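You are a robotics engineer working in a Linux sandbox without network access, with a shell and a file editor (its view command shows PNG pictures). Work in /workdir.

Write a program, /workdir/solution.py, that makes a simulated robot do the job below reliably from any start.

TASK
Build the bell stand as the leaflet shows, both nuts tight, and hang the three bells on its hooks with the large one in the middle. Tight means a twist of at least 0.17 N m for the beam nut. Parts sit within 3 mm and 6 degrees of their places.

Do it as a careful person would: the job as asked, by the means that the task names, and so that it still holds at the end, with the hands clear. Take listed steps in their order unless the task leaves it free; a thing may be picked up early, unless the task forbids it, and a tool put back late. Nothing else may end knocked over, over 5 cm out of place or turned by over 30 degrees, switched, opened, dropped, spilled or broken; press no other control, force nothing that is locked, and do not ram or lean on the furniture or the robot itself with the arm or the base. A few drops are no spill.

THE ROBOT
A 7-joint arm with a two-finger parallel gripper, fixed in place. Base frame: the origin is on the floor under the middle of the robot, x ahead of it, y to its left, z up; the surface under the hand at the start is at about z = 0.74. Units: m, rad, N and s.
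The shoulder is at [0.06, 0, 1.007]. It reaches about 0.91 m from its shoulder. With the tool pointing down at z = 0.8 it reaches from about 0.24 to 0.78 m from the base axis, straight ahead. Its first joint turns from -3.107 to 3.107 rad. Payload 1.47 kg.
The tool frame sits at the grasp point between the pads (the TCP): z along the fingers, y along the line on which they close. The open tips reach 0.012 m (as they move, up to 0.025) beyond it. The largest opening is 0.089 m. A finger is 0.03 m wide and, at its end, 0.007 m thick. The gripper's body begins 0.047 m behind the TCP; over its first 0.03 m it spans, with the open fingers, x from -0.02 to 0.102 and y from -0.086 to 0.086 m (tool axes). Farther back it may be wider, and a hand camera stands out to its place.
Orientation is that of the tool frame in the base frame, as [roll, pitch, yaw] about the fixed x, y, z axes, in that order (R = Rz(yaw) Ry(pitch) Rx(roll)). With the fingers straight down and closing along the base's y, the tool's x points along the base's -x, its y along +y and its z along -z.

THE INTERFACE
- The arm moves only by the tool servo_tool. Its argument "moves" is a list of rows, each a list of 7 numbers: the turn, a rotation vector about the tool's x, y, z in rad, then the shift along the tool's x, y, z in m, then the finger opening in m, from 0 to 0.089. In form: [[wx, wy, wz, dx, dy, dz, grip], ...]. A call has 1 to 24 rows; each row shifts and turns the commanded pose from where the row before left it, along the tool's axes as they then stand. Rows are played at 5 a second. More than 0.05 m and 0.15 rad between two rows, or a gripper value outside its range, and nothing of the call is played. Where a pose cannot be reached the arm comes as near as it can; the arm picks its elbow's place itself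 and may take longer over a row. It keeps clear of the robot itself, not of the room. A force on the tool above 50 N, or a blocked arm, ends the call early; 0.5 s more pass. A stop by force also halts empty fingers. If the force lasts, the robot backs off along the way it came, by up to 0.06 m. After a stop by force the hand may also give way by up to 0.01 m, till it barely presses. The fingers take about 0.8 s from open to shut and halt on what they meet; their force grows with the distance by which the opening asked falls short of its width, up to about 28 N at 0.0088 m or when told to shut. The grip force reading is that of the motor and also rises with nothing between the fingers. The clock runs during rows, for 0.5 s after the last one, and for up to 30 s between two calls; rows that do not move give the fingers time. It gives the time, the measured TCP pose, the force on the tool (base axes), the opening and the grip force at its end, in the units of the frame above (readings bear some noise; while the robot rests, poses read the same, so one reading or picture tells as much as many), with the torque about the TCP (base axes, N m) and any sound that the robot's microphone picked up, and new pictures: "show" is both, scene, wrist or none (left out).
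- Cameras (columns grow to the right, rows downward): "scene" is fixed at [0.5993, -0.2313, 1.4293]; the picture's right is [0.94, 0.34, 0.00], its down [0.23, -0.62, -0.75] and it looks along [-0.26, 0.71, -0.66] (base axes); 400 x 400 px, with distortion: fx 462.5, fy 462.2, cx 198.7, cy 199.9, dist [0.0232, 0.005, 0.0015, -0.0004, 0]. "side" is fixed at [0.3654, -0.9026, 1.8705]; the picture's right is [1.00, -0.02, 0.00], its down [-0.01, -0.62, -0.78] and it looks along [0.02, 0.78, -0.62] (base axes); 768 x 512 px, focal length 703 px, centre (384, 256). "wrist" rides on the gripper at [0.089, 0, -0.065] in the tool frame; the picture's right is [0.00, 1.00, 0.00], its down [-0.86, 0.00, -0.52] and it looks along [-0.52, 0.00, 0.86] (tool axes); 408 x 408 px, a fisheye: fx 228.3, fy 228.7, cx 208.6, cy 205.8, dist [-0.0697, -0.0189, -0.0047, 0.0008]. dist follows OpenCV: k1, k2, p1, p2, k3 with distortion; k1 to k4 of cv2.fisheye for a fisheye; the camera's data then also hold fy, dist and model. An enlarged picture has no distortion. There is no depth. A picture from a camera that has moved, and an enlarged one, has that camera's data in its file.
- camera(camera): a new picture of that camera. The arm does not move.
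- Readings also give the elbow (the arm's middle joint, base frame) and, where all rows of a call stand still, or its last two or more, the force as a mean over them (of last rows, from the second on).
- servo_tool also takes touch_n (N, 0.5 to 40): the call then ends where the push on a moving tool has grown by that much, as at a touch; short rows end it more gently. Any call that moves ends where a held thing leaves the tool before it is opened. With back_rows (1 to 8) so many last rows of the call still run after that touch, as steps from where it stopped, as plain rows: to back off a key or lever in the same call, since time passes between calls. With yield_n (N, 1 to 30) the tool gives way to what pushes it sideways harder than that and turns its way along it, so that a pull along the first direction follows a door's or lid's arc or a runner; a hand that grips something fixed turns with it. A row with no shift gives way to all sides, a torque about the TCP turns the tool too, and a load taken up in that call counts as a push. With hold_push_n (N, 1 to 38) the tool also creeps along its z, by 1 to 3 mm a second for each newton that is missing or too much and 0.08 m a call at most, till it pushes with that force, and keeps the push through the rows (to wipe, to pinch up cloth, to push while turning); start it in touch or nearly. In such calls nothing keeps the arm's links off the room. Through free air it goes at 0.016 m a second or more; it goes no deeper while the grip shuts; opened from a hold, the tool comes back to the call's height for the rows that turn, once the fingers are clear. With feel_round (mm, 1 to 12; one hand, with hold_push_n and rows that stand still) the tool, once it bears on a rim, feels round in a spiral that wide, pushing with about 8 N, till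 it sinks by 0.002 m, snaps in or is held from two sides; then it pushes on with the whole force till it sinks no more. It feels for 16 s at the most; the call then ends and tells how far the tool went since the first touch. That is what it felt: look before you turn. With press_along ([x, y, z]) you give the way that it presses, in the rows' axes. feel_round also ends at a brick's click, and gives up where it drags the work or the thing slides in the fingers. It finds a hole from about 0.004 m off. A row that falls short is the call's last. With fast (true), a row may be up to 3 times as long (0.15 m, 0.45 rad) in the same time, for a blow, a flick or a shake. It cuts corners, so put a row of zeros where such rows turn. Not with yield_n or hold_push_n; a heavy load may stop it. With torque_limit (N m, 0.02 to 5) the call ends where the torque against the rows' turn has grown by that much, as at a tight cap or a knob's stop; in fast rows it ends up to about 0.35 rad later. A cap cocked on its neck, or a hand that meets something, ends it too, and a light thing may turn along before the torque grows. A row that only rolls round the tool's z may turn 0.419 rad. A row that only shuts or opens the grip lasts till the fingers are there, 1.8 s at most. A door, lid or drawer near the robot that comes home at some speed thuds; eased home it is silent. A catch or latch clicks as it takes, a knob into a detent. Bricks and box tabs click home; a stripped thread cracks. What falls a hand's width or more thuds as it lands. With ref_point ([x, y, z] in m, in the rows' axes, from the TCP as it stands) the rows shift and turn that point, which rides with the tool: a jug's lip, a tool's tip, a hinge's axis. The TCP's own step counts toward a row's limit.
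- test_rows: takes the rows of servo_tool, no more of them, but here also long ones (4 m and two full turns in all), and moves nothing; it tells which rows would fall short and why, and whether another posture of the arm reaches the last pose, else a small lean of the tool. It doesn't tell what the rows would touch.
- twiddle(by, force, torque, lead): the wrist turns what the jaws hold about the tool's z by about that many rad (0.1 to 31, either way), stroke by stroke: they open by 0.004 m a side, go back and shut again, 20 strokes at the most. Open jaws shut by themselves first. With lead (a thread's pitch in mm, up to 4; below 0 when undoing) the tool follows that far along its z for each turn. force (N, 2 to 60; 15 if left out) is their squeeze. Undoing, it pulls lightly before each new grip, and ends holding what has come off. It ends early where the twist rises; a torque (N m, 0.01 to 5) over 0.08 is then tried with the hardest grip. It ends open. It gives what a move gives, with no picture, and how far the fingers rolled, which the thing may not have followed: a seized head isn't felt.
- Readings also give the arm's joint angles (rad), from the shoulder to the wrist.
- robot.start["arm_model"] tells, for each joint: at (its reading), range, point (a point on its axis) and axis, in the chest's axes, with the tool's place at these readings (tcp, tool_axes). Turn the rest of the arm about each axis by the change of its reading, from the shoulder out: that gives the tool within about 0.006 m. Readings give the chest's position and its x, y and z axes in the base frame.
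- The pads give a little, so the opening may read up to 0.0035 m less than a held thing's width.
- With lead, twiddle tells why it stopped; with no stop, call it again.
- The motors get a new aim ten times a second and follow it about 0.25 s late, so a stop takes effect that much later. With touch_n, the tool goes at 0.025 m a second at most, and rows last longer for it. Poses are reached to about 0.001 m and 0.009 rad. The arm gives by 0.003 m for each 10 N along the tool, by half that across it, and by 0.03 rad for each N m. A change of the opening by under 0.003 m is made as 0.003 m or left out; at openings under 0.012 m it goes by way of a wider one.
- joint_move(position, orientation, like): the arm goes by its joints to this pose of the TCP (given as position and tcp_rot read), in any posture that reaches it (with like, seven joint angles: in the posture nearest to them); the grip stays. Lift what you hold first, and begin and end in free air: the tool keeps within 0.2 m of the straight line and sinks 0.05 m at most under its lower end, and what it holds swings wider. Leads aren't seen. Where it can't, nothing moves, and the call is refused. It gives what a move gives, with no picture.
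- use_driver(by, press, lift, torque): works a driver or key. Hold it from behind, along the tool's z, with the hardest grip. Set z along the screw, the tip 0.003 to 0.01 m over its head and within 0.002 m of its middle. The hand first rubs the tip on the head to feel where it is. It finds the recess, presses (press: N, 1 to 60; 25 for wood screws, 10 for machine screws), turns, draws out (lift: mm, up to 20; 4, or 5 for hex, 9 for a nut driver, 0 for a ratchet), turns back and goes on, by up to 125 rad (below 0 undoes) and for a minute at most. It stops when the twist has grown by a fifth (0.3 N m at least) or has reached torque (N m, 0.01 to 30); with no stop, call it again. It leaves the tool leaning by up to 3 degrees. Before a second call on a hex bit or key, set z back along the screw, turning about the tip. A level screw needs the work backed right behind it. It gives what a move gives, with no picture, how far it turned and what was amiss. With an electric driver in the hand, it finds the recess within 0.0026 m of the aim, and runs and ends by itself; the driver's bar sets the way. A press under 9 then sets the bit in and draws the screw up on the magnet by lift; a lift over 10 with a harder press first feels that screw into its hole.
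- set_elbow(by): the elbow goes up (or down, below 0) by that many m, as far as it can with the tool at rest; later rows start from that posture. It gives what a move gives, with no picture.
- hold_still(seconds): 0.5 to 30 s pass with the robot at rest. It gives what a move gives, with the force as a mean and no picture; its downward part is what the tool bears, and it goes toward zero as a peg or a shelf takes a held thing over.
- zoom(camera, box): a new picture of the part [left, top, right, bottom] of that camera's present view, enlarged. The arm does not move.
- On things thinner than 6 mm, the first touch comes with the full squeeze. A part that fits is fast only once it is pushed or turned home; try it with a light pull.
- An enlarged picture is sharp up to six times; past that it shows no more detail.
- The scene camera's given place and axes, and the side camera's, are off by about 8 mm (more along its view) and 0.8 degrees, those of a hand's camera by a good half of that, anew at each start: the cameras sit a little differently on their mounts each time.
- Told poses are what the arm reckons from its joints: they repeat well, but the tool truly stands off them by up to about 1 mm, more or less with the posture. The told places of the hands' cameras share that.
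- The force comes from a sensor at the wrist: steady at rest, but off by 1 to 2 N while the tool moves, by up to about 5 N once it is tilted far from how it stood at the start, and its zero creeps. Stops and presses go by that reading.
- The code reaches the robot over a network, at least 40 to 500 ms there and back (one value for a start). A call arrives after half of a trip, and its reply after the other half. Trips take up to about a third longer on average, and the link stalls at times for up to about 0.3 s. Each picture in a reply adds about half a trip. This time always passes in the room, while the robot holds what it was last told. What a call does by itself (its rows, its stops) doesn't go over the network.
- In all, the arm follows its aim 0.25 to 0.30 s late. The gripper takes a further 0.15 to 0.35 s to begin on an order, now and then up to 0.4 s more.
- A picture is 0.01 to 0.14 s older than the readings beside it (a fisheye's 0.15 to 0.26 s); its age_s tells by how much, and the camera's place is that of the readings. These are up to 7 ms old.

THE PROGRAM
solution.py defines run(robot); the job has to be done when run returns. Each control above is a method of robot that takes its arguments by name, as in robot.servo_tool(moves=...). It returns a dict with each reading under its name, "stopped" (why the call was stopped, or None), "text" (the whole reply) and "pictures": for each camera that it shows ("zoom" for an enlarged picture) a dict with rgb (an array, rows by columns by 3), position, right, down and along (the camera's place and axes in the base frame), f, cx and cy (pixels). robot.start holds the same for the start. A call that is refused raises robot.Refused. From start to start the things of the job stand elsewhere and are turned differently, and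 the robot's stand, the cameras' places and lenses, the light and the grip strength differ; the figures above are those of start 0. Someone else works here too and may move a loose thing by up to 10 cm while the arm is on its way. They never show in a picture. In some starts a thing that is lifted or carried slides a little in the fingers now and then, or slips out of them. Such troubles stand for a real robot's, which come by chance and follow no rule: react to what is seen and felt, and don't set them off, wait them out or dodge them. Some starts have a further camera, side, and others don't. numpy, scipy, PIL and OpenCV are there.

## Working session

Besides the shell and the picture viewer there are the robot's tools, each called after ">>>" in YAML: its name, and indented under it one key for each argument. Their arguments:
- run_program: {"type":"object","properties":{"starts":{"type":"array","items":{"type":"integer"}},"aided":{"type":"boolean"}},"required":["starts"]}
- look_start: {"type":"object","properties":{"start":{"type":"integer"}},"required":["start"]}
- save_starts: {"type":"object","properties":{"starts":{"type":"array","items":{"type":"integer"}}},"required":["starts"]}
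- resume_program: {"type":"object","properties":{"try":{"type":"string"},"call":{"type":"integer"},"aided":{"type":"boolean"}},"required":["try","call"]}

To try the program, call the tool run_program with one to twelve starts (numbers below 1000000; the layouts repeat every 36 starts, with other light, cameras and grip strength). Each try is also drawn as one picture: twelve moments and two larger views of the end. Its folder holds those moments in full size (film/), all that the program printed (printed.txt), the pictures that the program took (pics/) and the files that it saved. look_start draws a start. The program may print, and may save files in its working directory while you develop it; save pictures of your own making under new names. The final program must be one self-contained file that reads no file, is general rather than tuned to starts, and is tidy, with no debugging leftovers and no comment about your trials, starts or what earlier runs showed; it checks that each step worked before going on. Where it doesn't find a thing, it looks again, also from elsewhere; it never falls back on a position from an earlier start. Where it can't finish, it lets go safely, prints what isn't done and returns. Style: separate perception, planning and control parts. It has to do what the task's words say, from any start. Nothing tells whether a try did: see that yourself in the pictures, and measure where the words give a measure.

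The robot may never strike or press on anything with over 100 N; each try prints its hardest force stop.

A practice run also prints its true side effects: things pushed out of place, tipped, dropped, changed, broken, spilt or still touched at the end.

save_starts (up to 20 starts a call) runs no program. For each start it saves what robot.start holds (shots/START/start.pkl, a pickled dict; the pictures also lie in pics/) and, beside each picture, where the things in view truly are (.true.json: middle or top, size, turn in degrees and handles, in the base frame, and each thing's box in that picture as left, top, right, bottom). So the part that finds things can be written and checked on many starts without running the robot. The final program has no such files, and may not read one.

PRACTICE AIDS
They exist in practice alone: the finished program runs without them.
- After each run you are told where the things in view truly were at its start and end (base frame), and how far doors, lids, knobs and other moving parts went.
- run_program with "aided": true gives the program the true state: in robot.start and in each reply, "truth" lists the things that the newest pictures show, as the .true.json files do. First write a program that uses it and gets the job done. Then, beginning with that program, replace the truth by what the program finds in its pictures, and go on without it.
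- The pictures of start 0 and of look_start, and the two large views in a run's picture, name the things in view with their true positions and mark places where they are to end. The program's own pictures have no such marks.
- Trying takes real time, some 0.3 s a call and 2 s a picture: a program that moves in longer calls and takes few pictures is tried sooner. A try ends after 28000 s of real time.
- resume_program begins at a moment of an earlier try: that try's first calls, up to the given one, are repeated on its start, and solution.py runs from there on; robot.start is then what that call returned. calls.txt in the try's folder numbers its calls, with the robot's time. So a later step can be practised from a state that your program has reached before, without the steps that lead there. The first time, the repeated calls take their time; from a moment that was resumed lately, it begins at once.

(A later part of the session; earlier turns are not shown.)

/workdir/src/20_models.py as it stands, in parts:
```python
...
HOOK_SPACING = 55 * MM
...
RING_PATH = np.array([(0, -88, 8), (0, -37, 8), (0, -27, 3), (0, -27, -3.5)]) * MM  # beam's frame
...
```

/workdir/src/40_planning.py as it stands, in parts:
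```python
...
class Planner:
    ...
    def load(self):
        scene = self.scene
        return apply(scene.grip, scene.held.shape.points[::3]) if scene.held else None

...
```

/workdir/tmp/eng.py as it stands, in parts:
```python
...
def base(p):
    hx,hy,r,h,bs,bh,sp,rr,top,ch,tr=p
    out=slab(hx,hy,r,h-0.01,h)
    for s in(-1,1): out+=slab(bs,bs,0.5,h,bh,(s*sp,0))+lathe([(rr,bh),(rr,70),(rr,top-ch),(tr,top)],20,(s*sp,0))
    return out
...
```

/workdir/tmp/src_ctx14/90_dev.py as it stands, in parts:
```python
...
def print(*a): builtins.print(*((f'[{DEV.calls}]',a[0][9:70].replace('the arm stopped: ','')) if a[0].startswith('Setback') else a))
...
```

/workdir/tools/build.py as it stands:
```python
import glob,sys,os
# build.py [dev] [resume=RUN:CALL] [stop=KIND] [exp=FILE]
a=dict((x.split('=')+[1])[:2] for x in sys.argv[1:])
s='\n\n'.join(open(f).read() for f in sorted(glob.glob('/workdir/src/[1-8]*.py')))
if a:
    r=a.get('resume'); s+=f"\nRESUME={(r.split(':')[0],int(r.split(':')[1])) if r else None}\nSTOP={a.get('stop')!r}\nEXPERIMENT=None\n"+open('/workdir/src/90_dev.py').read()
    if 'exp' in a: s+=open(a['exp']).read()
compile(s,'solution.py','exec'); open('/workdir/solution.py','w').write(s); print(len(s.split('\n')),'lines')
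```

```bash
cd /workdir && sed -n 560,780p src/30_perception.py
```

```text
        weight = view.sample(view.free, pixels, False) * (depth > 0.1)
        weight = weight / np.maximum(np.linalg.norm(points - eye, axis=1), 0.1) ** 6
        if leaflet is not None:
            weight *= ~leaflet.hides(eye, points)
        total += weight * np.clip(view.sample(view.light, pixels) - 1.4, 0, 1)
        seen += weight
    return np.where(seen > 0, total / np.maximum(seen, 1e-6), 0.5).astype(np.float32)


def find_leaflet(views, table):
    """The leaflet's pose, from its bright front edge on the dark table, or None."""
    cell, half = 4 * MM, 275
    axis = (np.arange(2 * half + 1) - half) * cell
    ground = np.dstack([*np.meshgrid(axis, axis), np.full((len(axis),) * 2, table)])
    white = whiteness(views, ground.reshape(-1, 3)).reshape(ground.shape[:2])
    width = int(round(LEAFLET_WIDTH / cell))
    end = width // 2
    best = (0.35, None)
    for bearing in np.arange(-180, 180, 1.0):
        turning = cv2.getRotationMatrix2D((half, half), bearing, 1)
        turned = cv2.warpAffine(white, turning, white.shape, borderValue=0.5)[:, half:]
        strip, spot = cv2.blur(turned, (3, width - 4)), cv2.blur(turned, (3, 5))
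        behind, corner = np.roll(strip, -2, 1), np.roll(spot, -3, 1)
        edges = [behind - np.roll(strip, 2, 1)]
        edges += [np.roll(corner, side * (end - 3), 0) - np.roll(corner, side * (end + 3), 0)
                  for side in (-1, 1)]
        _, score, _, (x, y) = cv2.minMaxLoc(0.6 * np.minimum.reduce(edges) + 0.4 * edges[0])
        if score > best[0]:
            best = (score, spin(bearing * DEG * Z) @ shift([x * cell, (y - half) * cell, table]))
    return best[1]


def find_wall(views, leaflet):
    """A pose on the table's back edge, x into the wall; at the leaflet's back if none shows."""
    depths, beside = np.arange(-8, 60) * 3 * MM + LEAFLET_DEPTH, np.arange(-0.6, 0.6, 0.01)
    grid = np.array(list(itertools.product(depths, beside[np.abs(beside) > 0.23], [0])))
    best = (0.1, leaflet @ shift(LEAFLET_DEPTH * X))
    for turn in np.arange(-4, 4.1, 0.5) * DEG:
        pose = leaflet @ spin(turn * Z)
        white = whiteness(views, apply(pose, grid), leaflet_solid(leaflet, 15 * MM))
        profile = white.reshape(len(depths), -1).mean(1)
        rise = profile[4:] - profile[:-4]
        if rise.max() > best[0]:
            best = (rise.max(), pose @ shift(depths[rise.argmax() + 2] * X))
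    return best[1]


class Eyes:
    """Takes pictures with the hand camera and keeps the scene in step with them."""

    def __init__(self, robot, hand, scene):
        self.robot, self.hand, self.scene = robot, hand, scene
        self.camera = HandCamera(robot.start, hand.arm)

    def view(self, points=None, margin=0.0):
        """A new picture: the whole, or a close-up round some points (None if they are outside)."""
        self.hand.settle()
        if points is None:
            picture = self.robot.camera(camera="wrist")["pictures"]["wrist"]
        else:
            around = margin * np.vstack([np.eye(3), -np.eye(3)])
            box = self.camera.zoom_box(self.hand.pose, (points[:, None] + around).reshape(-1, 3))
            if box is None:
                return None
            picture = self.robot.zoom(camera="wrist", box=box)["pictures"]["zoom"]
        view = View(picture, self.camera, self.hand.width, self.hand.joints)
        if self.scene.held:
            self.scene.held.pose = view.tool @ self.scene.grip
        return view

    def size_up(self, views):
        """Find the leaflet, the wall and, roughly, the base. Returns whether all were found."""
        scene = self.scene
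        self.camera.tint = np.median([view.tint for view in views])
        scene.leaflet = find_leaflet(views, scene.table)
        if scene.leaflet is None:
            return False
        scene.wall = find_wall(views, scene.leaflet)
        patches = [(scenery, point, radius) for scenery in (Scenery(view, scene) for view in views)
                   for point, radius in brass_patches(scenery) if radius > 0.07]
        for scenery, point, _ in sorted(patches, key=lambda patch: patch[0].view.project(patch[1])[1]):
            base = identify(scenery, point, ["base"], 6 * MM)
            if base:
                scene.parts = [base]
                return True
        return False

    def calibrate(self, views):
        """Calibrate on views of the base from different sides. Returns whether they served."""
        scene, base = self.scene, self.scene.first("base")
        for search, height in ((20 * MM, 8 * MM), (6 * MM, 2 * MM), (2 * MM, 0.5 * MM)):
            prior = resting_prior(base.shape, base.pose, height=height)
            fits = [fit_pose([Scenery(view, scene, [])], base.shape, prior, search)[1] for view in views]
            good = [matches[0] for matches in fits if support(matches)[0] > 0.7]
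            if len(good) < 4:
                return False
            scene.table = calibrate(self.camera, base, views, good, scene.table)
        return True

    def scan(self):
        """Drop the loose parts that have left their places, and add those that have turned up.

        Returns the places of brass that could not be made out.
        """
        scene, view = self.scene, self.view()
        confirmed, tried, unexplained = [], [], []
        for part in scene.loose():
            visible, brassy = brass_share(Scenery(view, scene, scene.besides(part)), part.shape, part.pose)
            if visible > 0.4 and view.project(part.centre)[1] < 0.55:
                if brassy < 0.75 and not (part.examined and brassy > 0.4):
                    scene.lose(part)
                else:
                    confirmed.append(part)
        while len(tried) < 12:
            patches = [(point, radius) for point, radius in brass_patches(Scenery(view, scene))
                       if all(np.linalg.norm(point - other) > 0.015 for other in tried)]
            kinds = set(scene.missing()) | {part.kind for part in scene.loose() if part not in confirmed}
            if not patches or not kinds:
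                break
            point, radius = patches[0]
            tried.append(point)
            if not scene.missing() and np.linalg.norm(point - view.tool[:3, 3]) > 0.35:
                continue
            close = self.view(point[None], 1.3 * radius + 0.015)
            part = close and identify(Scenery(close, scene), point, sorted(kinds))
            if part and self.admit(part, confirmed):
                confirmed.append(part)
            else:
                unexplained.append(point)
        return unexplained

    def admit(self, part, confirmed):
        """Add a part to the scene, in place of one of its kind that may have been moved."""
        scene = self.scene
        if part.kind not in scene.missing():
            doubtful = [other for other in scene.loose()
                        if other.kind == part.kind and other not in confirmed]
            gone = min(doubtful, key=lambda other: np.linalg.norm(other.centre - part.centre))
            if np.linalg.norm(gone.centre - part.centre) > 0.16:
                return False
            scene.parts.remove(gone)
        scene.parts.append(part)
        return True

    def examine(self, views, part, place, radius):
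        """Fit a part to views from several sides, however it lies round a place.

        Returns the share of its outline that has edges there.
        """
        scene = self.scene
        sceneries = [Scenery(view, scene, scene.besides(part)) for view in views if view]
        if len(sceneries) < 2:
            return 0.0
        poses = sweep(sceneries, part.shape, scene.landing_spots(part.kind, place, radius))
        poses += [scene.seat_pose(seat) @ spin(turn * Z) for seat in scene.open_seats()
                  for turn in (0, np.pi) if seat.kind == part.kind]
        agreement, pose = free_fit(sceneries, part, poses + [part.pose])
        if pose is not None:
            part.pose, part.examined = pose, True
            part.pose = scene.settled(part)
        return agreement

    def fit(self, part, priors_in, search, needed=0.65, margin=0.05):
        """The part's pose in a new close-up, or None if it does not show where it is expected.

        priors_in gives the likely poses for a view. Small changes are tried first, and a larger
        one has to fit better by a margin; in clutter, where edges match by chance, by more.
        """
        view = self.view(part.points[::10], search + (12 if part is self.scene.held else 4) * MM)
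        if view is None:
            return None
        scenery, best = Scenery(view, self.scene, self.scene.besides(part)), None
        priors = priors_in(view)
        for prior, reach in [(priors[0], 1.5 * MM), (priors[0], 5 * MM)] + [(p, search) for p in priors]:
            pose, matches = fit_pose([scenery], part.shape, prior, reach)
            agreement, count = support(matches)
            agreement -= 0.15 * (reach > 1.5 * MM and count < 80)
            if agreement > needed and count > 20 and brass_share(scenery, part.shape, pose)[1] > 0.8:
                best, needed = pose, agreement + margin
            if needed > 0.9 + margin:
                break
        return best

    def locate(self, part, search=6 * MM, needed=0.65):
        """Measure where a part rests. Returns whether it was found."""
        poses, margin = [self.scene.settled(part)], 0.05
        if part.kind == "nut" and not part.upright:  # end on, it looks much the same either way round
            poses, margin = poses + [spin(np.pi * Z, apply(poses[0], 11.5 * MM * Z)) @ poses[0]], 0.02
        if part.kind == "beam":  # most of its outline also matches one hook further along
            poses += [poses[0] @ shift(x * X) for x in (-HOOK_SPACING, HOOK_SPACING)]
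        priors = [resting_prior(part.shape, pose) for pose in poses]
        pose = self.fit(part, lambda view: priors, search, needed, margin)
        if pose is not None and part.kind == "base":
            self.scene.move_base(pose)
        if pose is not None:
            part.pose = pose
            part.pose = shift(max(self.scene.table - part.bottom, 0) * Z) @ pose
        return pose is not None

    def check_stand(self):
        """Measure where the stand is. Returns whether it was found."""
        return self.locate(self.scene.whole_stand())

    def check_seat(self, part):
        """Measure a part on the stand. Returns whether it sits as it should."""
        seat = self.scene.seat_pose(part.seat)
        pose = self.fit(part, lambda view: seated_priors(part, seat), 4 * MM)
        if pose is None or not self.scene.is_seated(pose, part.seat):
            return False
        part.pose = seat if part.kind == "pillar" else pose
        return True

    def check_grip(self):
        """Measure how the held part lies in the hand. Returns whether it could be made out."""
        scene, part = self.scene, self.scene.held
        self.hand.settle()
        part.pose = self.hand.pose @ scene.grip
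        pose = self.fit(part, lambda view: held_priors(part.pose, view.tool), 7 * MM, margin=0.1)
        if pose is not None:
            part.pose, scene.grip = pose, scene.grip @ inverse(part.pose) @ pose
        return pose is not None
```

```bash
cd /workdir && python3 tools/build.py && awk 'length>110' solution.py | head && (python3 -m pyflakes solution.py 2>/dev/null; true) && cp solution.py tmp/solution_053.py && rm -rf tmp/src_ctx15 && cp -r src tmp/src_ctx15 && diff tmp/solution_048.py solution.py
```

```text
2737 lines
557a558,560
>     def on_plate(self, part):
>         return bool(self.off_plate(part.centre[None]) < 0)
> 
1608a1612,1618
> def end_grasps(part):
>     """Nearly level grasps on the near end of a part, to draw it out from under the beam."""
>     for depth in (-4 * MM, -12 * MM, -20 * MM, -28 * MM):
>         options = rough_grasps(part, 10, (45, 57, 66, 74), depth, [True])
>         yield from (option for option in options if option[1] > 2 * RING_RADIUS)  # more than a sliver
> 
> 
1704a1715
>             families += [end_grasps] * (part.kind in BELLS and self.scene.on_plate(part))
1867a1879,1880
>         if grasp.drag and self.scene.on_plate(part):  # its underside may rub on the plate
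>             load = load[part.points[::3, 2] > self.scene.table + BLOCK_TOP]
2348c2361,2363
<         plan = planner.next_move(parts, seats, self.hand.joints)
---
>         urgent = [part for part in parts if scene.on_plate(part)]  # before more is put up over them
>         plan = (planner.next_move(urgent, seats, self.hand.joints)
>                 or planner.next_move(parts, seats, self.hand.joints))
```

>>> run_program:
  starts: [163,168,169,170,171,172,173,174,175,176,177,178]

```text
start 163: the program ran to its end; ended at 1032 s after 432 calls; force stops 0; side effects: none; picture: runs/053_start163/film.png
truly, at the start (base frame, m): bell stand base middle [0.524, 0.165, 0.813], turned 90.0 degrees; hook beam middle [0.604, 0.496, 0.762], turned -179.0 degrees; brass pillar middle [0.435, 0.592, 0.792], turned 75.0 degrees; brass pillar middle [0.358, 0.363, 0.792], turned 92.0 degrees; small bell middle [0.422, 0.266, 0.77], turned 96.0 degrees; large bell middle [0.418, 0.066, 0.775], turned -23.0 degrees; small bell middle [0.396, 0.18, 0.77], turned 166.0 degrees; beam nut middle [0.487, 0.351, 0.752], turned 78.0 degrees; beam nut middle [0.482, 0.414, 0.752], turned -92.0 degrees
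truly, at the end (base frame, m): bell stand base middle [0.523, 0.165, 0.813], turned 90.0 degrees; hook beam middle [0.507, 0.165, 0.89], turned -91.0 degrees; brass pillar middle [0.524, 0.26, 0.816], turned -15.0 degrees; brass pillar middle [0.523, 0.07, 0.816], turned 11.0 degrees; small bell middle [0.495, 0.11, 0.847], turned 90.0 degrees; large bell middle [0.496, 0.165, 0.842], turned 90.0 degrees; small bell middle [0.496, 0.22, 0.847], turned 90.0 degrees; beam nut middle [0.524, 0.26, 0.894], turned -82.0 degrees; beam nut middle [0.523, 0.07, 0.894], turned 112.0 degrees; bell stand leaflet middle [0.696, 0.12, 0.873], turned -89.0 degrees
Setback: the fingers missed the beam.
The stand is built and the bells hang.

start 168: the program ran to its end; ended at 1081 s after 423 calls; force stops 0; side effects: none; picture: runs/053_start168/film.png
truly, at the start (base frame, m): bell stand base middle [0.426, 0.302, 0.813], turned 92.0 degrees; hook beam middle [0.587, 0.597, 0.762], turned 162.0 degrees; brass pillar middle [0.522, 0.447, 0.792], turned 18.0 degrees; brass pillar middle [0.397, 0.561, 0.792], turned 78.0 degrees; small bell middle [0.43, -0.058, 0.77], turned 145.0 degrees; large bell middle [0.346, -0.168, 0.775], turned 173.0 degrees; small bell middle [0.448, 0.124, 0.77], turned -23.0 degrees; beam nut middle [0.316, 0.283, 0.752], turned -9.0 degrees; beam nut middle [0.308, 0.518, 0.752], turned -61.0 degrees; bell stand leaflet middle [0.637, 0.1, 0.873], turned -90.0 degrees
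truly, at the end (base frame, m): bell stand base middle [0.425, 0.302, 0.813], turned 92.0 degrees; hook beam middle [0.409, 0.301, 0.89], turned -88.0 degrees; brass pillar middle [0.428, 0.207, 0.816], turned -160.0 degrees; brass pillar middle [0.422, 0.398, 0.816], turned 79.0 degrees; small bell middle [0.4, 0.246, 0.847], turned 92.0 degrees; large bell middle [0.398, 0.301, 0.842], turned 92.0 degrees; small bell middle [0.397, 0.356, 0.847], turned -88.0 degrees; beam nut middle [0.422, 0.397, 0.894], turned 135.0 degrees; beam nut middle [0.428, 0.207, 0.894], turned 104.0 degrees
The stand is built and the bells hang.

start 169: the program ran to its end; ended at 1235 s after 483 calls; force stops 0; side effects: none; picture: runs/053_start169/film.png
truly, at the start (base frame, m): bell stand base middle [0.514, 0.325, 0.813], turned 97.0 degrees; hook beam middle [0.689, 0.446, 0.762], turned 121.0 degrees; brass pillar middle [0.462, 0.526, 0.792], turned -157.0 degrees; brass pillar middle [0.423, 0.283, 0.792], turned 86.0 degrees; small bell middle [0.513, 0.084, 0.77], turned 29.0 degrees; large bell middle [0.604, -0.17, 0.775], turned 10.0 degrees; small bell middle [0.501, -0.103, 0.77], turned -149.0 degrees; beam nut middle [0.445, 0.137, 0.752], turned 43.0 degrees; beam nut middle [0.594, 0.147, 0.752], turned 139.0 degrees
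truly, at the end (base frame, m): bell stand base middle [0.514, 0.325, 0.813], turned 97.0 degrees; hook beam middle [0.499, 0.322, 0.89], turned -83.0 degrees; brass pillar middle [0.503, 0.419, 0.816], turned -75.0 degrees; brass pillar middle [0.526, 0.23, 0.816], turned 79.0 degrees; small bell middle [0.481, 0.376, 0.847], turned 97.0 degrees; large bell middle [0.488, 0.321, 0.842], turned 97.0 degrees; small bell middle [0.495, 0.266, 0.847], turned -83.0 degrees; beam nut middle [0.503, 0.419, 0.894], turned 94.0 degrees; beam nut middle [0.525, 0.23, 0.894], turned 82.0 degrees
The stand is built and the bells hang.

start 170: the program ran to its end; ended at 1433 s after 423 calls; force stops 0; side effects: none; picture: runs/053_start170/film.png
truly, at the start (base frame, m): bell stand base middle [0.335, 0.404, 0.813], turned 132.0 degrees; hook beam middle [0.182, 0.657, 0.762], turned -113.0 degrees; brass pillar middle [0.068, 0.443, 0.792], turned 78.0 degrees; brass pillar middle [-0.087, 0.619, 0.792], turned 82.0 degrees; small bell middle [0.347, 0.167, 0.77], turned -93.0 degrees; large bell middle [0.458, 0.07, 0.775], turned 165.0 degrees; small bell middle [0.328, 0.26, 0.77], turned -87.0 degrees; beam nut middle [0.233, 0.32, 0.752], turned -28.0 degrees; beam nut middle [0.097, 0.488, 0.752], turned 144.0 degrees; bell stand leaflet middle [0.463, 0.522, 0.873], turned -44.0 degrees
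truly, at the end (base frame, m): bell stand base middle [0.335, 0.404, 0.813], turned 131.0 degrees; hook beam middle [0.323, 0.393, 0.89], turned -49.0 degrees; brass pillar middle [0.397, 0.333, 0.816], turned 75.0 degrees; brass pillar middle [0.272, 0.475, 0.816], turned -44.0 degrees; small bell middle [0.351, 0.345, 0.847], turned -48.0 degrees; large bell middle [0.315, 0.386, 0.842], turned 132.0 degrees; small bell middle [0.277, 0.427, 0.847], turned -49.0 degrees; beam nut middle [0.272, 0.475, 0.894], turned 109.0 degrees; beam nut middle [0.397, 0.332, 0.894], turned 101.0 degrees; bell stand leaflet middle [0.463, 0.522, 0.873], turned -44.0 degrees
Setback: the second nut is not tight yet.
The stand is built and the bells hang.

start 171: the program ran to its end; ended at 1869 s after 700 calls; force stops 0; side effects: none; picture: runs/053_start171/film.png
truly, at the start (base frame, m): bell stand base middle [0.395, 0.152, 0.813], turned -180.0 degrees; hook beam middle [0.562, 0.585, 0.762], turned 4.0 degrees; brass pillar middle [0.421, 0.357, 0.792], turned -101.0 degrees; brass pillar middle [0.379, 0.612, 0.792], turned 14.0 degrees; small bell middle [0.331, -0.032, 0.77], turned -91.0 degrees; large bell middle [0.411, 0.03, 0.775], turned -104.0 degrees; small bell middle [0.493, -0.02, 0.77], turned 152.0 degrees; beam nut middle [0.497, 0.295, 0.752], turned -25.0 degrees; beam nut middle [0.494, 0.466, 0.752], turned 84.0 degrees; bell stand leaflet middle [0.64, 0.113, 0.873], turned -91.0 degrees
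truly, at the end (base frame, m): bell stand base middle [0.395, 0.151, 0.813], turned 180.0 degrees; hook beam middle [0.396, 0.167, 0.89], turned -180.0 degrees; brass pillar middle [0.49, 0.151, 0.816], turned 153.0 degrees; brass pillar middle [0.3, 0.152, 0.816], turned 103.0 degrees; small bell middle [0.451, 0.176, 0.847], turned 0.0 degrees; large bell middle [0.396, 0.178, 0.842], turned 0.0 degrees; small bell middle [0.341, 0.176, 0.847], turned -180.0 degrees; beam nut middle [0.49, 0.151, 0.894], turned -29.0 degrees; beam nut middle [0.3, 0.151, 0.894], turned -53.0 degrees; bell stand leaflet middle [0.64, 0.113, 0.873], turned -91.0 degrees
truly, parts that move: light switch rocker turns from -7 (shut) to 7 (open) degrees: 7 at the start, 7 to 7 on the way, 7 at the end
Setback: the arm stopped: stopped in row 12: the held thing left the tool; the commanded pose is now the measured one.
Setback: the nut has left the hand.
Setback: the arm stopped: stopped in row 9: the held thing left the tool; the commanded pose is now the measured one.
Setback: the arm stopped: stopped in row 5: the held thing left the tool; the commanded pose is now the measured one.
The stand is built and the bells hang.

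start 172: the program ran to its end; ended at 1090 s after 426 calls; force stops 0; side effects: none; picture: runs/053_start172/film.png
truly, at the start (base frame, m): bell stand base middle [0.392, 0.454, 0.813], turned -42.0 degrees; hook beam middle [0.193, 0.724, 0.762], turned 133.0 degrees; brass pillar middle [0.256, 0.578, 0.792], turned -101.0 degrees; brass pillar middle [0.339, 0.39, 0.792], turned -53.0 degrees; small bell middle [0.221, 0.474, 0.77], turned 155.0 degrees; large bell middle [0.467, 0.213, 0.775], turned -54.0 degrees; small bell middle [0.24, 0.384, 0.77], turned 40.0 degrees; beam nut middle [0.145, 0.518, 0.752], turned 145.0 degrees; beam nut middle [0.178, 0.603, 0.752], turned -83.0 degrees; bell stand leaflet middle [0.601, 0.504, 0.873], turned -40.0 degrees
truly, at the end (base frame, m): bell stand base middle [0.391, 0.454, 0.813], turned -42.0 degrees; hook beam middle [0.38, 0.442, 0.89], turned -42.0 degrees; brass pillar middle [0.321, 0.518, 0.816], turned -113.0 degrees; brass pillar middle [0.461, 0.39, 0.816], turned -5.0 degrees; small bell middle [0.414, 0.398, 0.847], turned 138.0 degrees; large bell middle [0.373, 0.435, 0.842], turned -42.0 degrees; small bell middle [0.332, 0.471, 0.847], turned -42.0 degrees; beam nut middle [0.321, 0.518, 0.894], turned -64.0 degrees; beam nut middle [0.461, 0.39, 0.894], turned 133.0 degrees; bell stand leaflet middle [0.601, 0.504, 0.873], turned -40.0 degrees
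The stand is built and the bells hang.

start 173: the program ran to its end; ended at 1109 s after 428 calls; force stops 0; side effects: none; picture: runs/053_start173/film.png
truly, at the start (base frame, m): bell stand base middle [0.28, 0.602, 0.813], turned -41.0 degrees; hook beam middle [0.084, 0.77, 0.762], turned -65.0 degrees; brass pillar middle [0.13, 0.61, 0.792], turned 63.0 degrees; brass pillar middle [0.084, 0.539, 0.792], turned 56.0 degrees; small bell middle [0.325, 0.37, 0.77], turned -5.0 degrees; large bell middle [0.206, 0.494, 0.775], turned -175.0 degrees; small bell middle [0.466, 0.434, 0.77], turned -172.0 degrees; beam nut middle [0.028, 0.693, 0.752], turned -130.0 degrees; beam nut middle [0.038, 0.62, 0.752], turned -75.0 degrees
truly, at the end (base frame, m): bell stand base middle [0.28, 0.602, 0.813], turned -41.0 degrees; hook beam middle [0.269, 0.59, 0.89], turned -41.0 degrees; brass pillar middle [0.352, 0.539, 0.816], turned -53.0 degrees; brass pillar middle [0.208, 0.664, 0.816], turned 136.0 degrees; small bell middle [0.303, 0.546, 0.847], turned -41.0 degrees; large bell middle [0.262, 0.582, 0.842], turned 139.0 degrees; small bell middle [0.221, 0.618, 0.847], turned 139.0 degrees; beam nut middle [0.352, 0.539, 0.894], turned 20.0 degrees; beam nut middle [0.209, 0.664, 0.894], turned -5.0 degrees; bell stand leaflet middle [0.46, 0.664, 0.873], turned -45.0 degrees
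The stand is built and the bells hang.

start 174: the program ran to its end; ended at 1225 s after 392 calls; force stops 0; side effects: none; picture: runs/053_start174/film.png
truly, at the start (base frame, m): bell stand base middle [0.522, 0.111, 0.813], turned 97.0 degrees; hook beam middle [0.62, 0.376, 0.762], turned 5.0 degrees; brass pillar middle [0.335, 0.51, 0.792], turned -176.0 degrees; brass pillar middle [0.355, 0.122, 0.792], turned -167.0 degrees; small bell middle [0.353, -0.022, 0.77], turned 158.0 degrees; large bell middle [0.403, -0.147, 0.775], turned 77.0 degrees; small bell middle [0.394, 0.052, 0.77], turned -97.0 degrees; beam nut middle [0.468, 0.426, 0.752], turned -113.0 degrees; beam nut middle [0.392, 0.291, 0.752], turned 18.0 degrees; bell stand leaflet middle [0.701, 0.052, 0.873], turned -90.0 degrees
truly, at the end (base frame, m): bell stand base middle [0.522, 0.111, 0.813], turned 96.0 degrees; hook beam middle [0.507, 0.11, 0.89], turned -84.0 degrees; brass pillar middle [0.512, 0.206, 0.816], turned -79.0 degrees; brass pillar middle [0.532, 0.017, 0.816], turned -56.0 degrees; small bell middle [0.49, 0.163, 0.847], turned -83.0 degrees; large bell middle [0.496, 0.109, 0.842], turned 97.0 degrees; small bell middle [0.503, 0.054, 0.847], turned -84.0 degrees; beam nut middle [0.512, 0.206, 0.894], turned 124.0 degrees; beam nut middle [0.532, 0.017, 0.894], turned -119.0 degrees; bell stand leaflet middle [0.701, 0.052, 0.873], turned -90.0 degrees
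The stand is built and the bells hang.

start 175: the program ran to its end; ended at 1134 s after 435 calls; force stops 0; side effects: none; picture: runs/053_start175/film.png
truly, at the start (base frame, m): bell stand base middle [0.287, 0.466, 0.813], turned -40.0 degrees; hook beam middle [0.104, 0.79, 0.762], turned -139.0 degrees; brass pillar middle [0.007, 0.488, 0.792], turned 161.0 degrees; brass pillar middle [0.169, 0.692, 0.792], turned -90.0 degrees; small bell middle [0.43, 0.131, 0.77], turned 139.0 degrees; large bell middle [0.09, 0.414, 0.775], turned 76.0 degrees; small bell middle [0.323, 0.298, 0.77], turned 69.0 degrees; beam nut middle [-0.026, 0.562, 0.752], turned -123.0 degrees; beam nut middle [0.128, 0.475, 0.752], turned 103.0 degrees
truly, at the end (base frame, m): bell stand base middle [0.287, 0.465, 0.813], turned -40.0 degrees; hook beam middle [0.276, 0.452, 0.89], turned -40.0 degrees; brass pillar middle [0.359, 0.404, 0.816], turned 91.0 degrees; brass pillar middle [0.215, 0.527, 0.816], turned -161.0 degrees; small bell middle [0.312, 0.409, 0.847], turned 140.0 degrees; large bell middle [0.269, 0.444, 0.842], turned 140.0 degrees; small bell middle [0.227, 0.48, 0.847], turned 140.0 degrees; beam nut middle [0.215, 0.527, 0.894], turned 122.0 degrees; beam nut middle [0.359, 0.404, 0.894], turned -60.0 degrees; bell stand leaflet middle [0.448, 0.533, 0.873], turned -45.0 degrees
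The stand is built and the bells hang.

start 176: the program ran to its end; ended at 1110 s after 389 calls; force stops 0; side effects: none; picture: runs/053_start176/film.png
truly, at the start (base frame, m): bell stand base middle [0.28, 0.512, 0.813], turned -41.0 degrees; hook beam middle [0.134, 0.815, 0.762], turned -144.0 degrees; brass pillar middle [0.128, 0.45, 0.792], turned 42.0 degrees; brass pillar middle [0.118, 0.653, 0.792], turned -91.0 degrees; small bell middle [0.524, 0.239, 0.77], turned 177.0 degrees; large bell middle [0.339, 0.241, 0.775], turned -9.0 degrees; small bell middle [0.263, 0.342, 0.77], turned 114.0 degrees; beam nut middle [0.07, 0.506, 0.752], turned -124.0 degrees; beam nut middle [0.209, 0.443, 0.752], turned -111.0 degrees
truly, at the end (base frame, m): bell stand base middle [0.279, 0.511, 0.813], turned -41.0 degrees; hook beam middle [0.268, 0.5, 0.89], turned -41.0 degrees; brass pillar middle [0.351, 0.449, 0.816], turned 1.0 degrees; brass pillar middle [0.208, 0.574, 0.816], turned -163.0 degrees; small bell middle [0.302, 0.455, 0.847], turned 139.0 degrees; large bell middle [0.261, 0.491, 0.842], turned -41.0 degrees; small bell middle [0.22, 0.528, 0.847], turned 138.0 degrees; beam nut middle [0.208, 0.574, 0.894], turned -71.0 degrees; beam nut middle [0.351, 0.449, 0.894], turned -11.0 degrees; bell stand leaflet middle [0.451, 0.599, 0.873], turned -45.0 degrees
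The stand is built and the bells hang.

start 177: the program ran to its end; ended at 1696 s after 648 calls; force stops 0; side effects: none; picture: runs/053_start177/film.png
truly, at the start (base frame, m): bell stand base middle [0.432, 0.294, 0.813], turned -44.0 degrees; hook beam middle [0.259, 0.523, 0.762], turned -42.0 degrees; brass pillar middle [0.334, 0.591, 0.792], turned -6.0 degrees; brass pillar middle [0.168, 0.375, 0.792], turned -119.0 degrees; small bell middle [0.542, 0.134, 0.77], turned 143.0 degrees; large bell middle [0.346, 0.16, 0.775], turned 81.0 degrees; small bell middle [0.533, 0.001, 0.77], turned 103.0 degrees; beam nut middle [0.317, 0.273, 0.752], turned 25.0 degrees; beam nut middle [0.174, 0.458, 0.752], turned 87.0 degrees; bell stand leaflet middle [0.614, 0.34, 0.873], turned -44.0 degrees
truly, at the end (base frame, m): bell stand base middle [0.432, 0.294, 0.813], turned -44.0 degrees; hook beam middle [0.42, 0.283, 0.89], turned -44.0 degrees; brass pillar middle [0.499, 0.227, 0.816], turned -35.0 degrees; brass pillar middle [0.364, 0.36, 0.816], turned -44.0 degrees; small bell middle [0.452, 0.237, 0.847], turned 136.0 degrees; large bell middle [0.413, 0.275, 0.842], turned 136.0 degrees; small bell middle [0.373, 0.314, 0.847], turned 136.0 degrees; beam nut middle [0.5, 0.227, 0.894], turned 14.0 degrees; beam nut middle [0.364, 0.36, 0.894], turned -89.0 degrees; bell stand leaflet middle [0.614, 0.34, 0.873], turned -44.0 degrees
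Setback: the arm stopped: stopped in row 6: the held thing left the tool; the commanded pose is now the measured one.
Setback: the arm stopped: stopped in row 6: the held thing left the tool; the commanded pose is now the measured one.
Setback: the arm stopped: stopped in row 4: the held thing left the tool; the commanded pose is now the measured one.
Setback: the arm stopped: stopped in row 7: the held thing left the tool; the commanded pose is now the measured one.
Setback: the arm stopped: stopped in row 5: the held thing left the tool; the commanded pose is now the measured one.
The stand is built and the bells hang.

start 178: the program ran to its end; ended at 1409 s after 530 calls; force stops 0; side effects: none; picture: runs/053_start178/film.png
truly, at the start (base frame, m): bell stand base middle [0.293, 0.53, 0.813], turned -47.0 degrees; hook beam middle [0.038, 0.736, 0.762], turned -33.0 degrees; brass pillar middle [0.129, 0.484, 0.792], turned -54.0 degrees; brass pillar middle [0.057, 0.573, 0.792], turned -110.0 degrees; small bell middle [0.44, 0.399, 0.77], turned 145.0 degrees; large bell middle [0.335, 0.343, 0.775], turned -7.0 degrees; small bell middle [0.238, 0.418, 0.77], turned -83.0 degrees; beam nut middle [-0.01, 0.637, 0.752], turned -30.0 degrees; beam nut middle [0.273, 0.821, 0.752], turned 62.0 degrees
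truly, at the end (base frame, m): bell stand base middle [0.293, 0.53, 0.813], turned -47.0 degrees; hook beam middle [0.281, 0.519, 0.89], turned -47.0 degrees; brass pillar middle [0.358, 0.46, 0.816], turned 39.0 degrees; brass pillar middle [0.228, 0.599, 0.816], turned -156.0 degrees; small bell middle [0.236, 0.552, 0.847], turned 133.0 degrees; large bell middle [0.272, 0.511, 0.842], turned -47.0 degrees; small bell middle [0.31, 0.471, 0.847], turned -46.0 degrees; beam nut middle [0.358, 0.46, 0.894], turned -16.0 degrees; beam nut middle [0.228, 0.599, 0.894], turned -130.0 degrees; bell stand leaflet middle [0.448, 0.604, 0.873], turned -45.0 degrees
truly, parts that move: light switch rocker turns from -7 (shut) to 7 (open) degrees: 7 at the start, 7 to 7 on the way, 7 at the end
Setback: the fingers missed the small bell.
The stand is built and the bells hang.
```

```bash
cd /workdir && cmp solution.py tmp/solution_053.py && cmp solution.py runs/053_start178/solution.py && echo "same file as run 053" && for s in 163 168 169 170 171 172 173 174 175 176 177 178; do echo "== $s: $(tr '\n' '|' < runs/053_start$s/printed.txt | cut -c1-300)"; done; grep -n -i "twiddle" runs/053_start170/calls.txt | cut -c1-220 | tail -40; grep -n -i -E "open\(|pickle|truth|debug|TODO|start [0-9]|trial" solution.py | head
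```

```text
same file as run 053
== 163: Setback: the fingers missed the beam.|The stand is built and the bells hang.|
== 168: The stand is built and the bells hang.|
== 169: The stand is built and the bells hang.|
== 170: Setback: the second nut is not tight yet.|The stand is built and the bells hang.|
== 171: Setback: the arm stopped: stopped in row 12: the held thing left the tool; the commanded pose is now the measured one.|Setback: the nut has left the hand.|Setback: the arm stopped: stopped in row 9: the held thing left the tool; the commanded pose is now the measured one.|Setback: the arm stopped: s
== 172: The stand is built and the bells hang.|
== 173: The stand is built and the bells hang.|
== 174: The stand is built and the bells hang.|
== 175: The stand is built and the bells hang.|
== 176: The stand is built and the bells hang.|
== 177: Setback: the arm stopped: stopped in row 6: the held thing left the tool; the commanded pose is now the measured one.|Setback: the arm stopped: stopped in row 6: the held thing left the tool; the commanded pose is now the measured one.|Setback: the arm stopped: stopped in row 4: the held thing left 
== 178: Setback: the fingers missed the small bell.|The stand is built and the bells hang.|
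218:218 394.6 s twiddle
219:219 455.1 s twiddle
220:220 490.2 s twiddle
222:222 540.0 s twiddle
223:223 554.1 s twiddle
291:291 717.4 s twiddle
292:292 779.0 s twiddle
293:293 803.5 s twiddle
295:295 853.3 s twiddle
296:296 861.3 s twiddle
298:298 917.7 s twiddle
299:299 933.3 s twiddle
301:301 984.2 s twiddle
302:302 1001.1 s twiddle
304:304 1059.0 s twiddle
305:305 1066.1 s twiddle
307:307 1112.8 s twiddle
308:308 1128.9 s twiddle
319:319 1155.2 s twiddle
321:321 1206.5 s twiddle
322:322 1232.1 s twiddle
324:324 1276.5 s twiddle
325:325 1299.1 s twiddle
```

View /workdir/runs/053_start171/film.png

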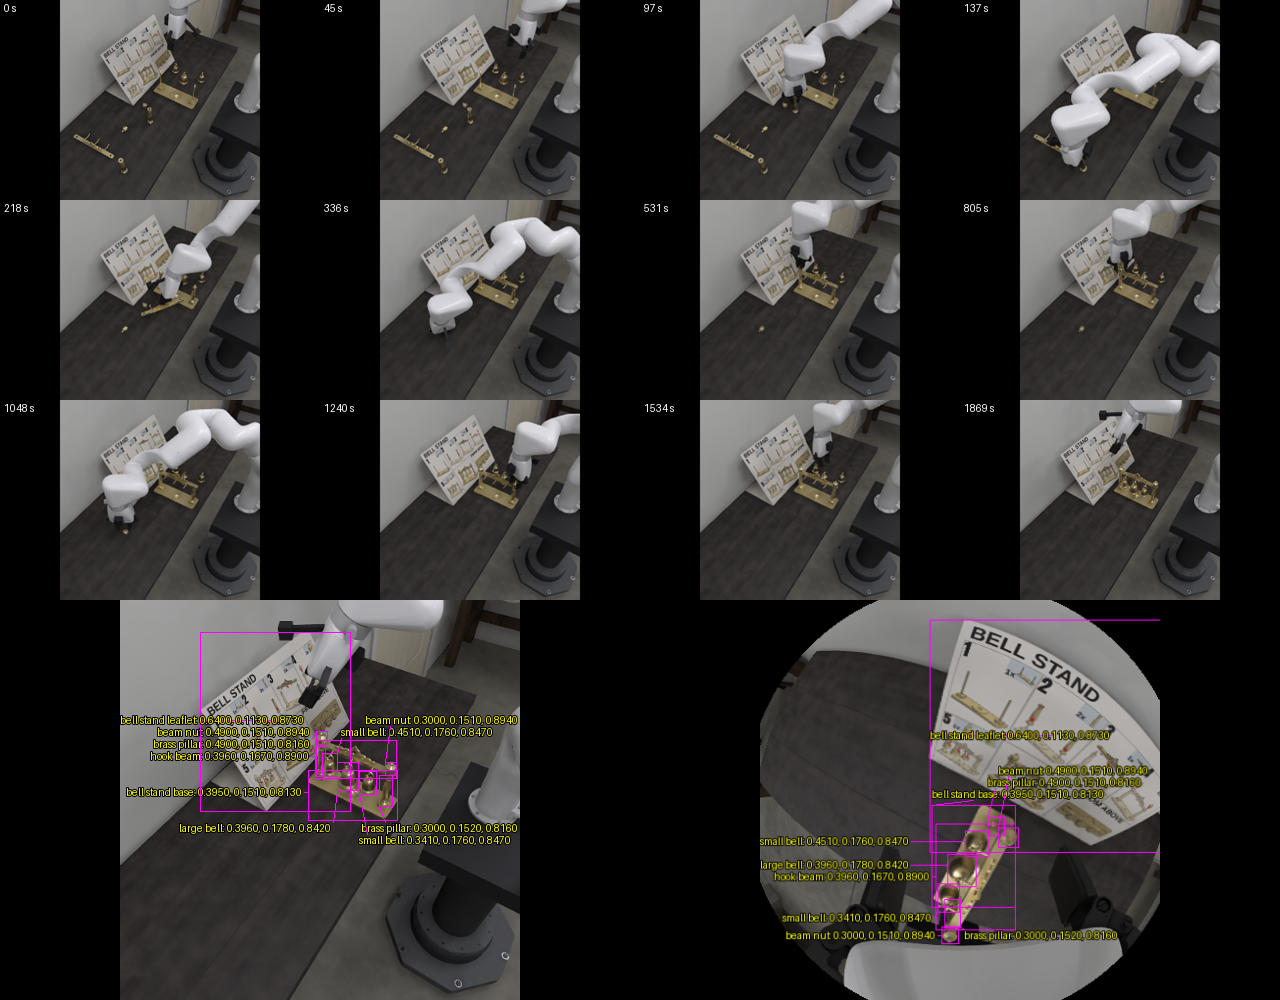

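View /workdir/runs/053_start177/film.png

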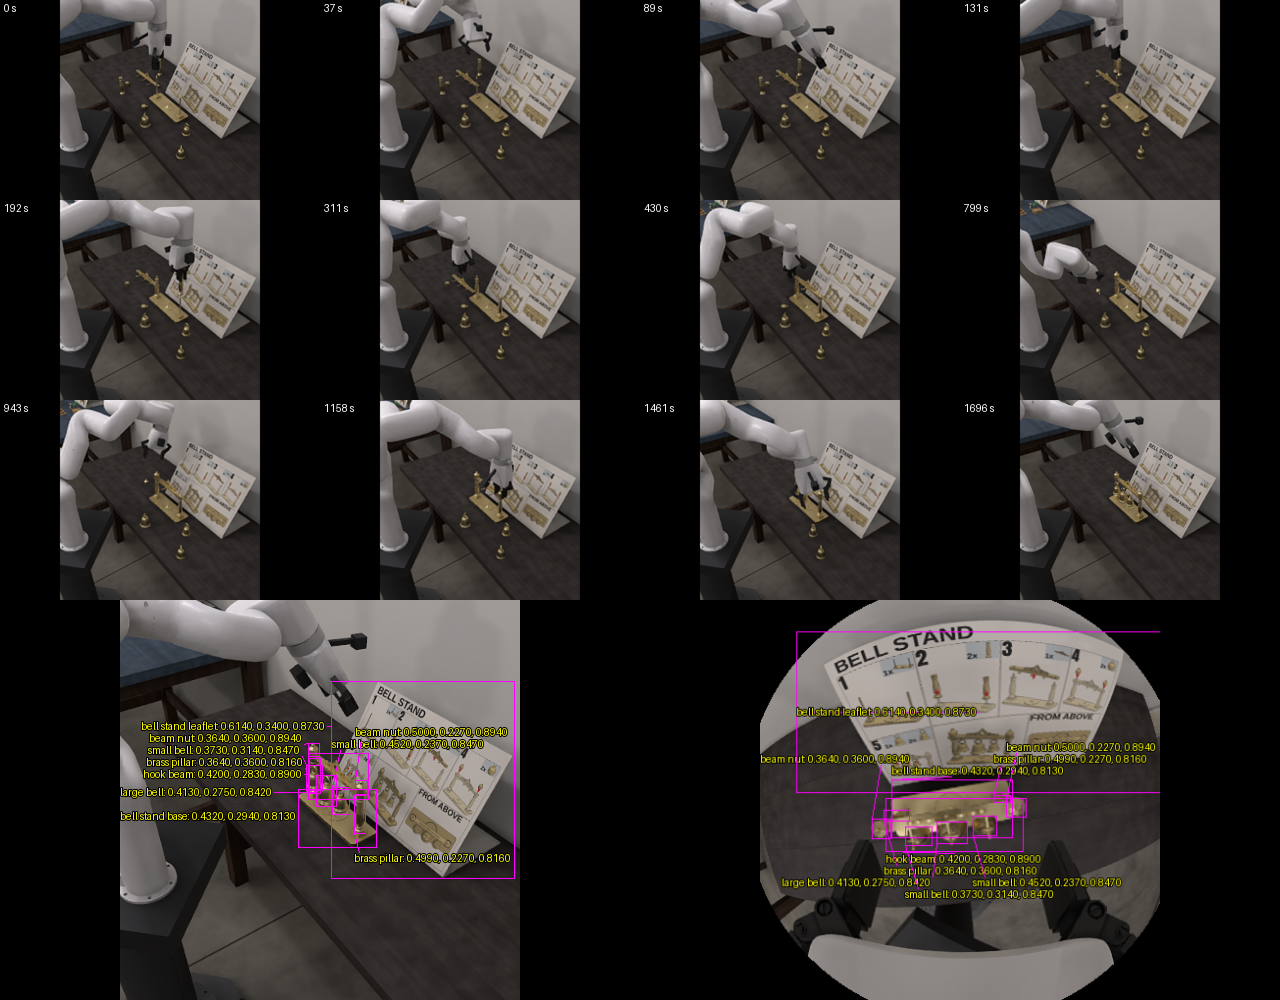

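```bash
cd /workdir && export OPENBLAS_NUM_THREADS=1 && cat > tmp/check053.py <<'EOF'
import numpy as np
exec(open('/workdir/tools/load.py').read())
# base(x,y,turn), beam(x,y,turn), pillars, nuts, small bells (x,y,turn), large bell (x,y,turn); all heights read as nominal
D={
163:((523,165,90),(507,165,-91),[(524,260),(523,70)],[(524,260),(523,70)],[(495,110,90),(496,220,90)],(496,165,90)),
168:((425,302,92),(409,301,-88),[(428,207),(422,398)],[(422,397),(428,207)],[(400,246,92),(397,356,-88)],(398,301,92)),
169:((514,325,97),(499,322,-83),[(503,419),(526,230)],[(503,419),(525,230)],[(481,376,97),(495,266,-83)],(488,321,97)),
170:((335,404,131),(323,393,-49),[(397,333),(272,475)],[(272,475),(397,332)],[(351,345,-48),(277,427,-49)],(315,386,132)),
171:((395,151,180),(396,167,-180),[(490,151),(300,152)],[(490,151),(300,151)],[(451,176,0),(341,176,-180)],(396,178,0)),
172:((391,454,-42),(380,442,-42),[(321,518),(461,390)],[(321,518),(461,390)],[(414,398,138),(332,471,-42)],(373,435,-42)),
173:((280,602,-41),(269,590,-41),[(352,539),(208,664)],[(352,539),(209,664)],[(303,546,-41),(221,618,139)],(262,582,139)),
174:((522,111,96),(507,110,-84),[(512,206),(532,17)],[(512,206),(532,17)],[(490,163,-83),(503,54,-84)],(496,109,97)),
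175:((287,465,-40),(276,452,-40),[(359,404),(215,527)],[(215,527),(359,404)],[(312,409,140),(227,480,140)],(269,444,140)),
176:((279,511,-41),(268,500,-41),[(351,449),(208,574)],[(208,574),(351,449)],[(302,455,139),(220,528,138)],(261,491,-41)),
177:((432,294,-44),(420,283,-44),[(499,227),(364,360)],[(500,227),(364,360)],[(452,237,136),(373,314,136)],(413,275,136)),
178:((293,530,-47),(281,519,-47),[(358,460),(228,599)],[(358,460),(228,599)],[(236,552,133),(310,471,-46)],(272,511,-47))}
side=abs(RING_PATH[-1][1])*1e3; print('hook dip',side,'spacing',HOOK_SPACING*1e3)
for k,(b,beam,pil,nut,small,big) in D.items():
    a=np.radians(b[2]); R=np.array([[np.cos(a),np.sin(a)],[-np.sin(a),np.cos(a)]])
    L=lambda p:np.abs(R@(np.array(p[:2])-b[:2]))
    rod=max(np.linalg.norm(L(p)-(95,0)) for p in pil+nut)
    bell=max([np.linalg.norm(L(p)-(HOOK_SPACING*1e3,side)) for p in small]+[np.linalg.norm(L(big)-(0,side))])
    turn=max(abs((p[2]-b[2]+90)%180-90) for p in [beam,big]+small)
    print(k,f'pillars/nuts {rod:.1f} mm, beam along {L(beam)[0]:.1f} mm, bells {bell:.1f} mm, turn {turn} deg')
EOF
python3 tmp/check053.py
```

```text
hook dip 27.0 spacing 55.0
163 pillars/nuts 1.0 mm, beam along 0.0 mm, bells 1.0 mm, turn 1 deg
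168 pillars/nuts 1.1 mm, beam along 0.4 mm, bells 0.9 mm, turn 0 deg
169 pillars/nuts 0.9 mm, beam along 1.1 mm, bells 1.6 mm, turn 0 deg
170 pillars/nuts 1.0 mm, beam along 0.4 mm, bells 1.7 mm, turn 1 deg
171 pillars/nuts 1.0 mm, beam along 1.0 mm, bells 2.2 mm, turn 0 deg
172 pillars/nuts 0.7 mm, beam along 0.1 mm, bells 1.1 mm, turn 0 deg
173 pillars/nuts 0.8 mm, beam along 0.4 mm, bells 0.9 mm, turn 0 deg
174 pillars/nuts 0.5 mm, beam along 0.6 mm, bells 2.2 mm, turn 1 deg
175 pillars/nuts 1.2 mm, beam along 0.1 mm, bells 0.7 mm, turn 0 deg
176 pillars/nuts 1.0 mm, beam along 1.1 mm, bells 1.3 mm, turn 1 deg
177 pillars/nuts 1.7 mm, beam along 1.0 mm, bells 1.4 mm, turn 0 deg
178 pillars/nuts 0.6 mm, beam along 0.1 mm, bells 1.4 mm, turn 1 deg
```

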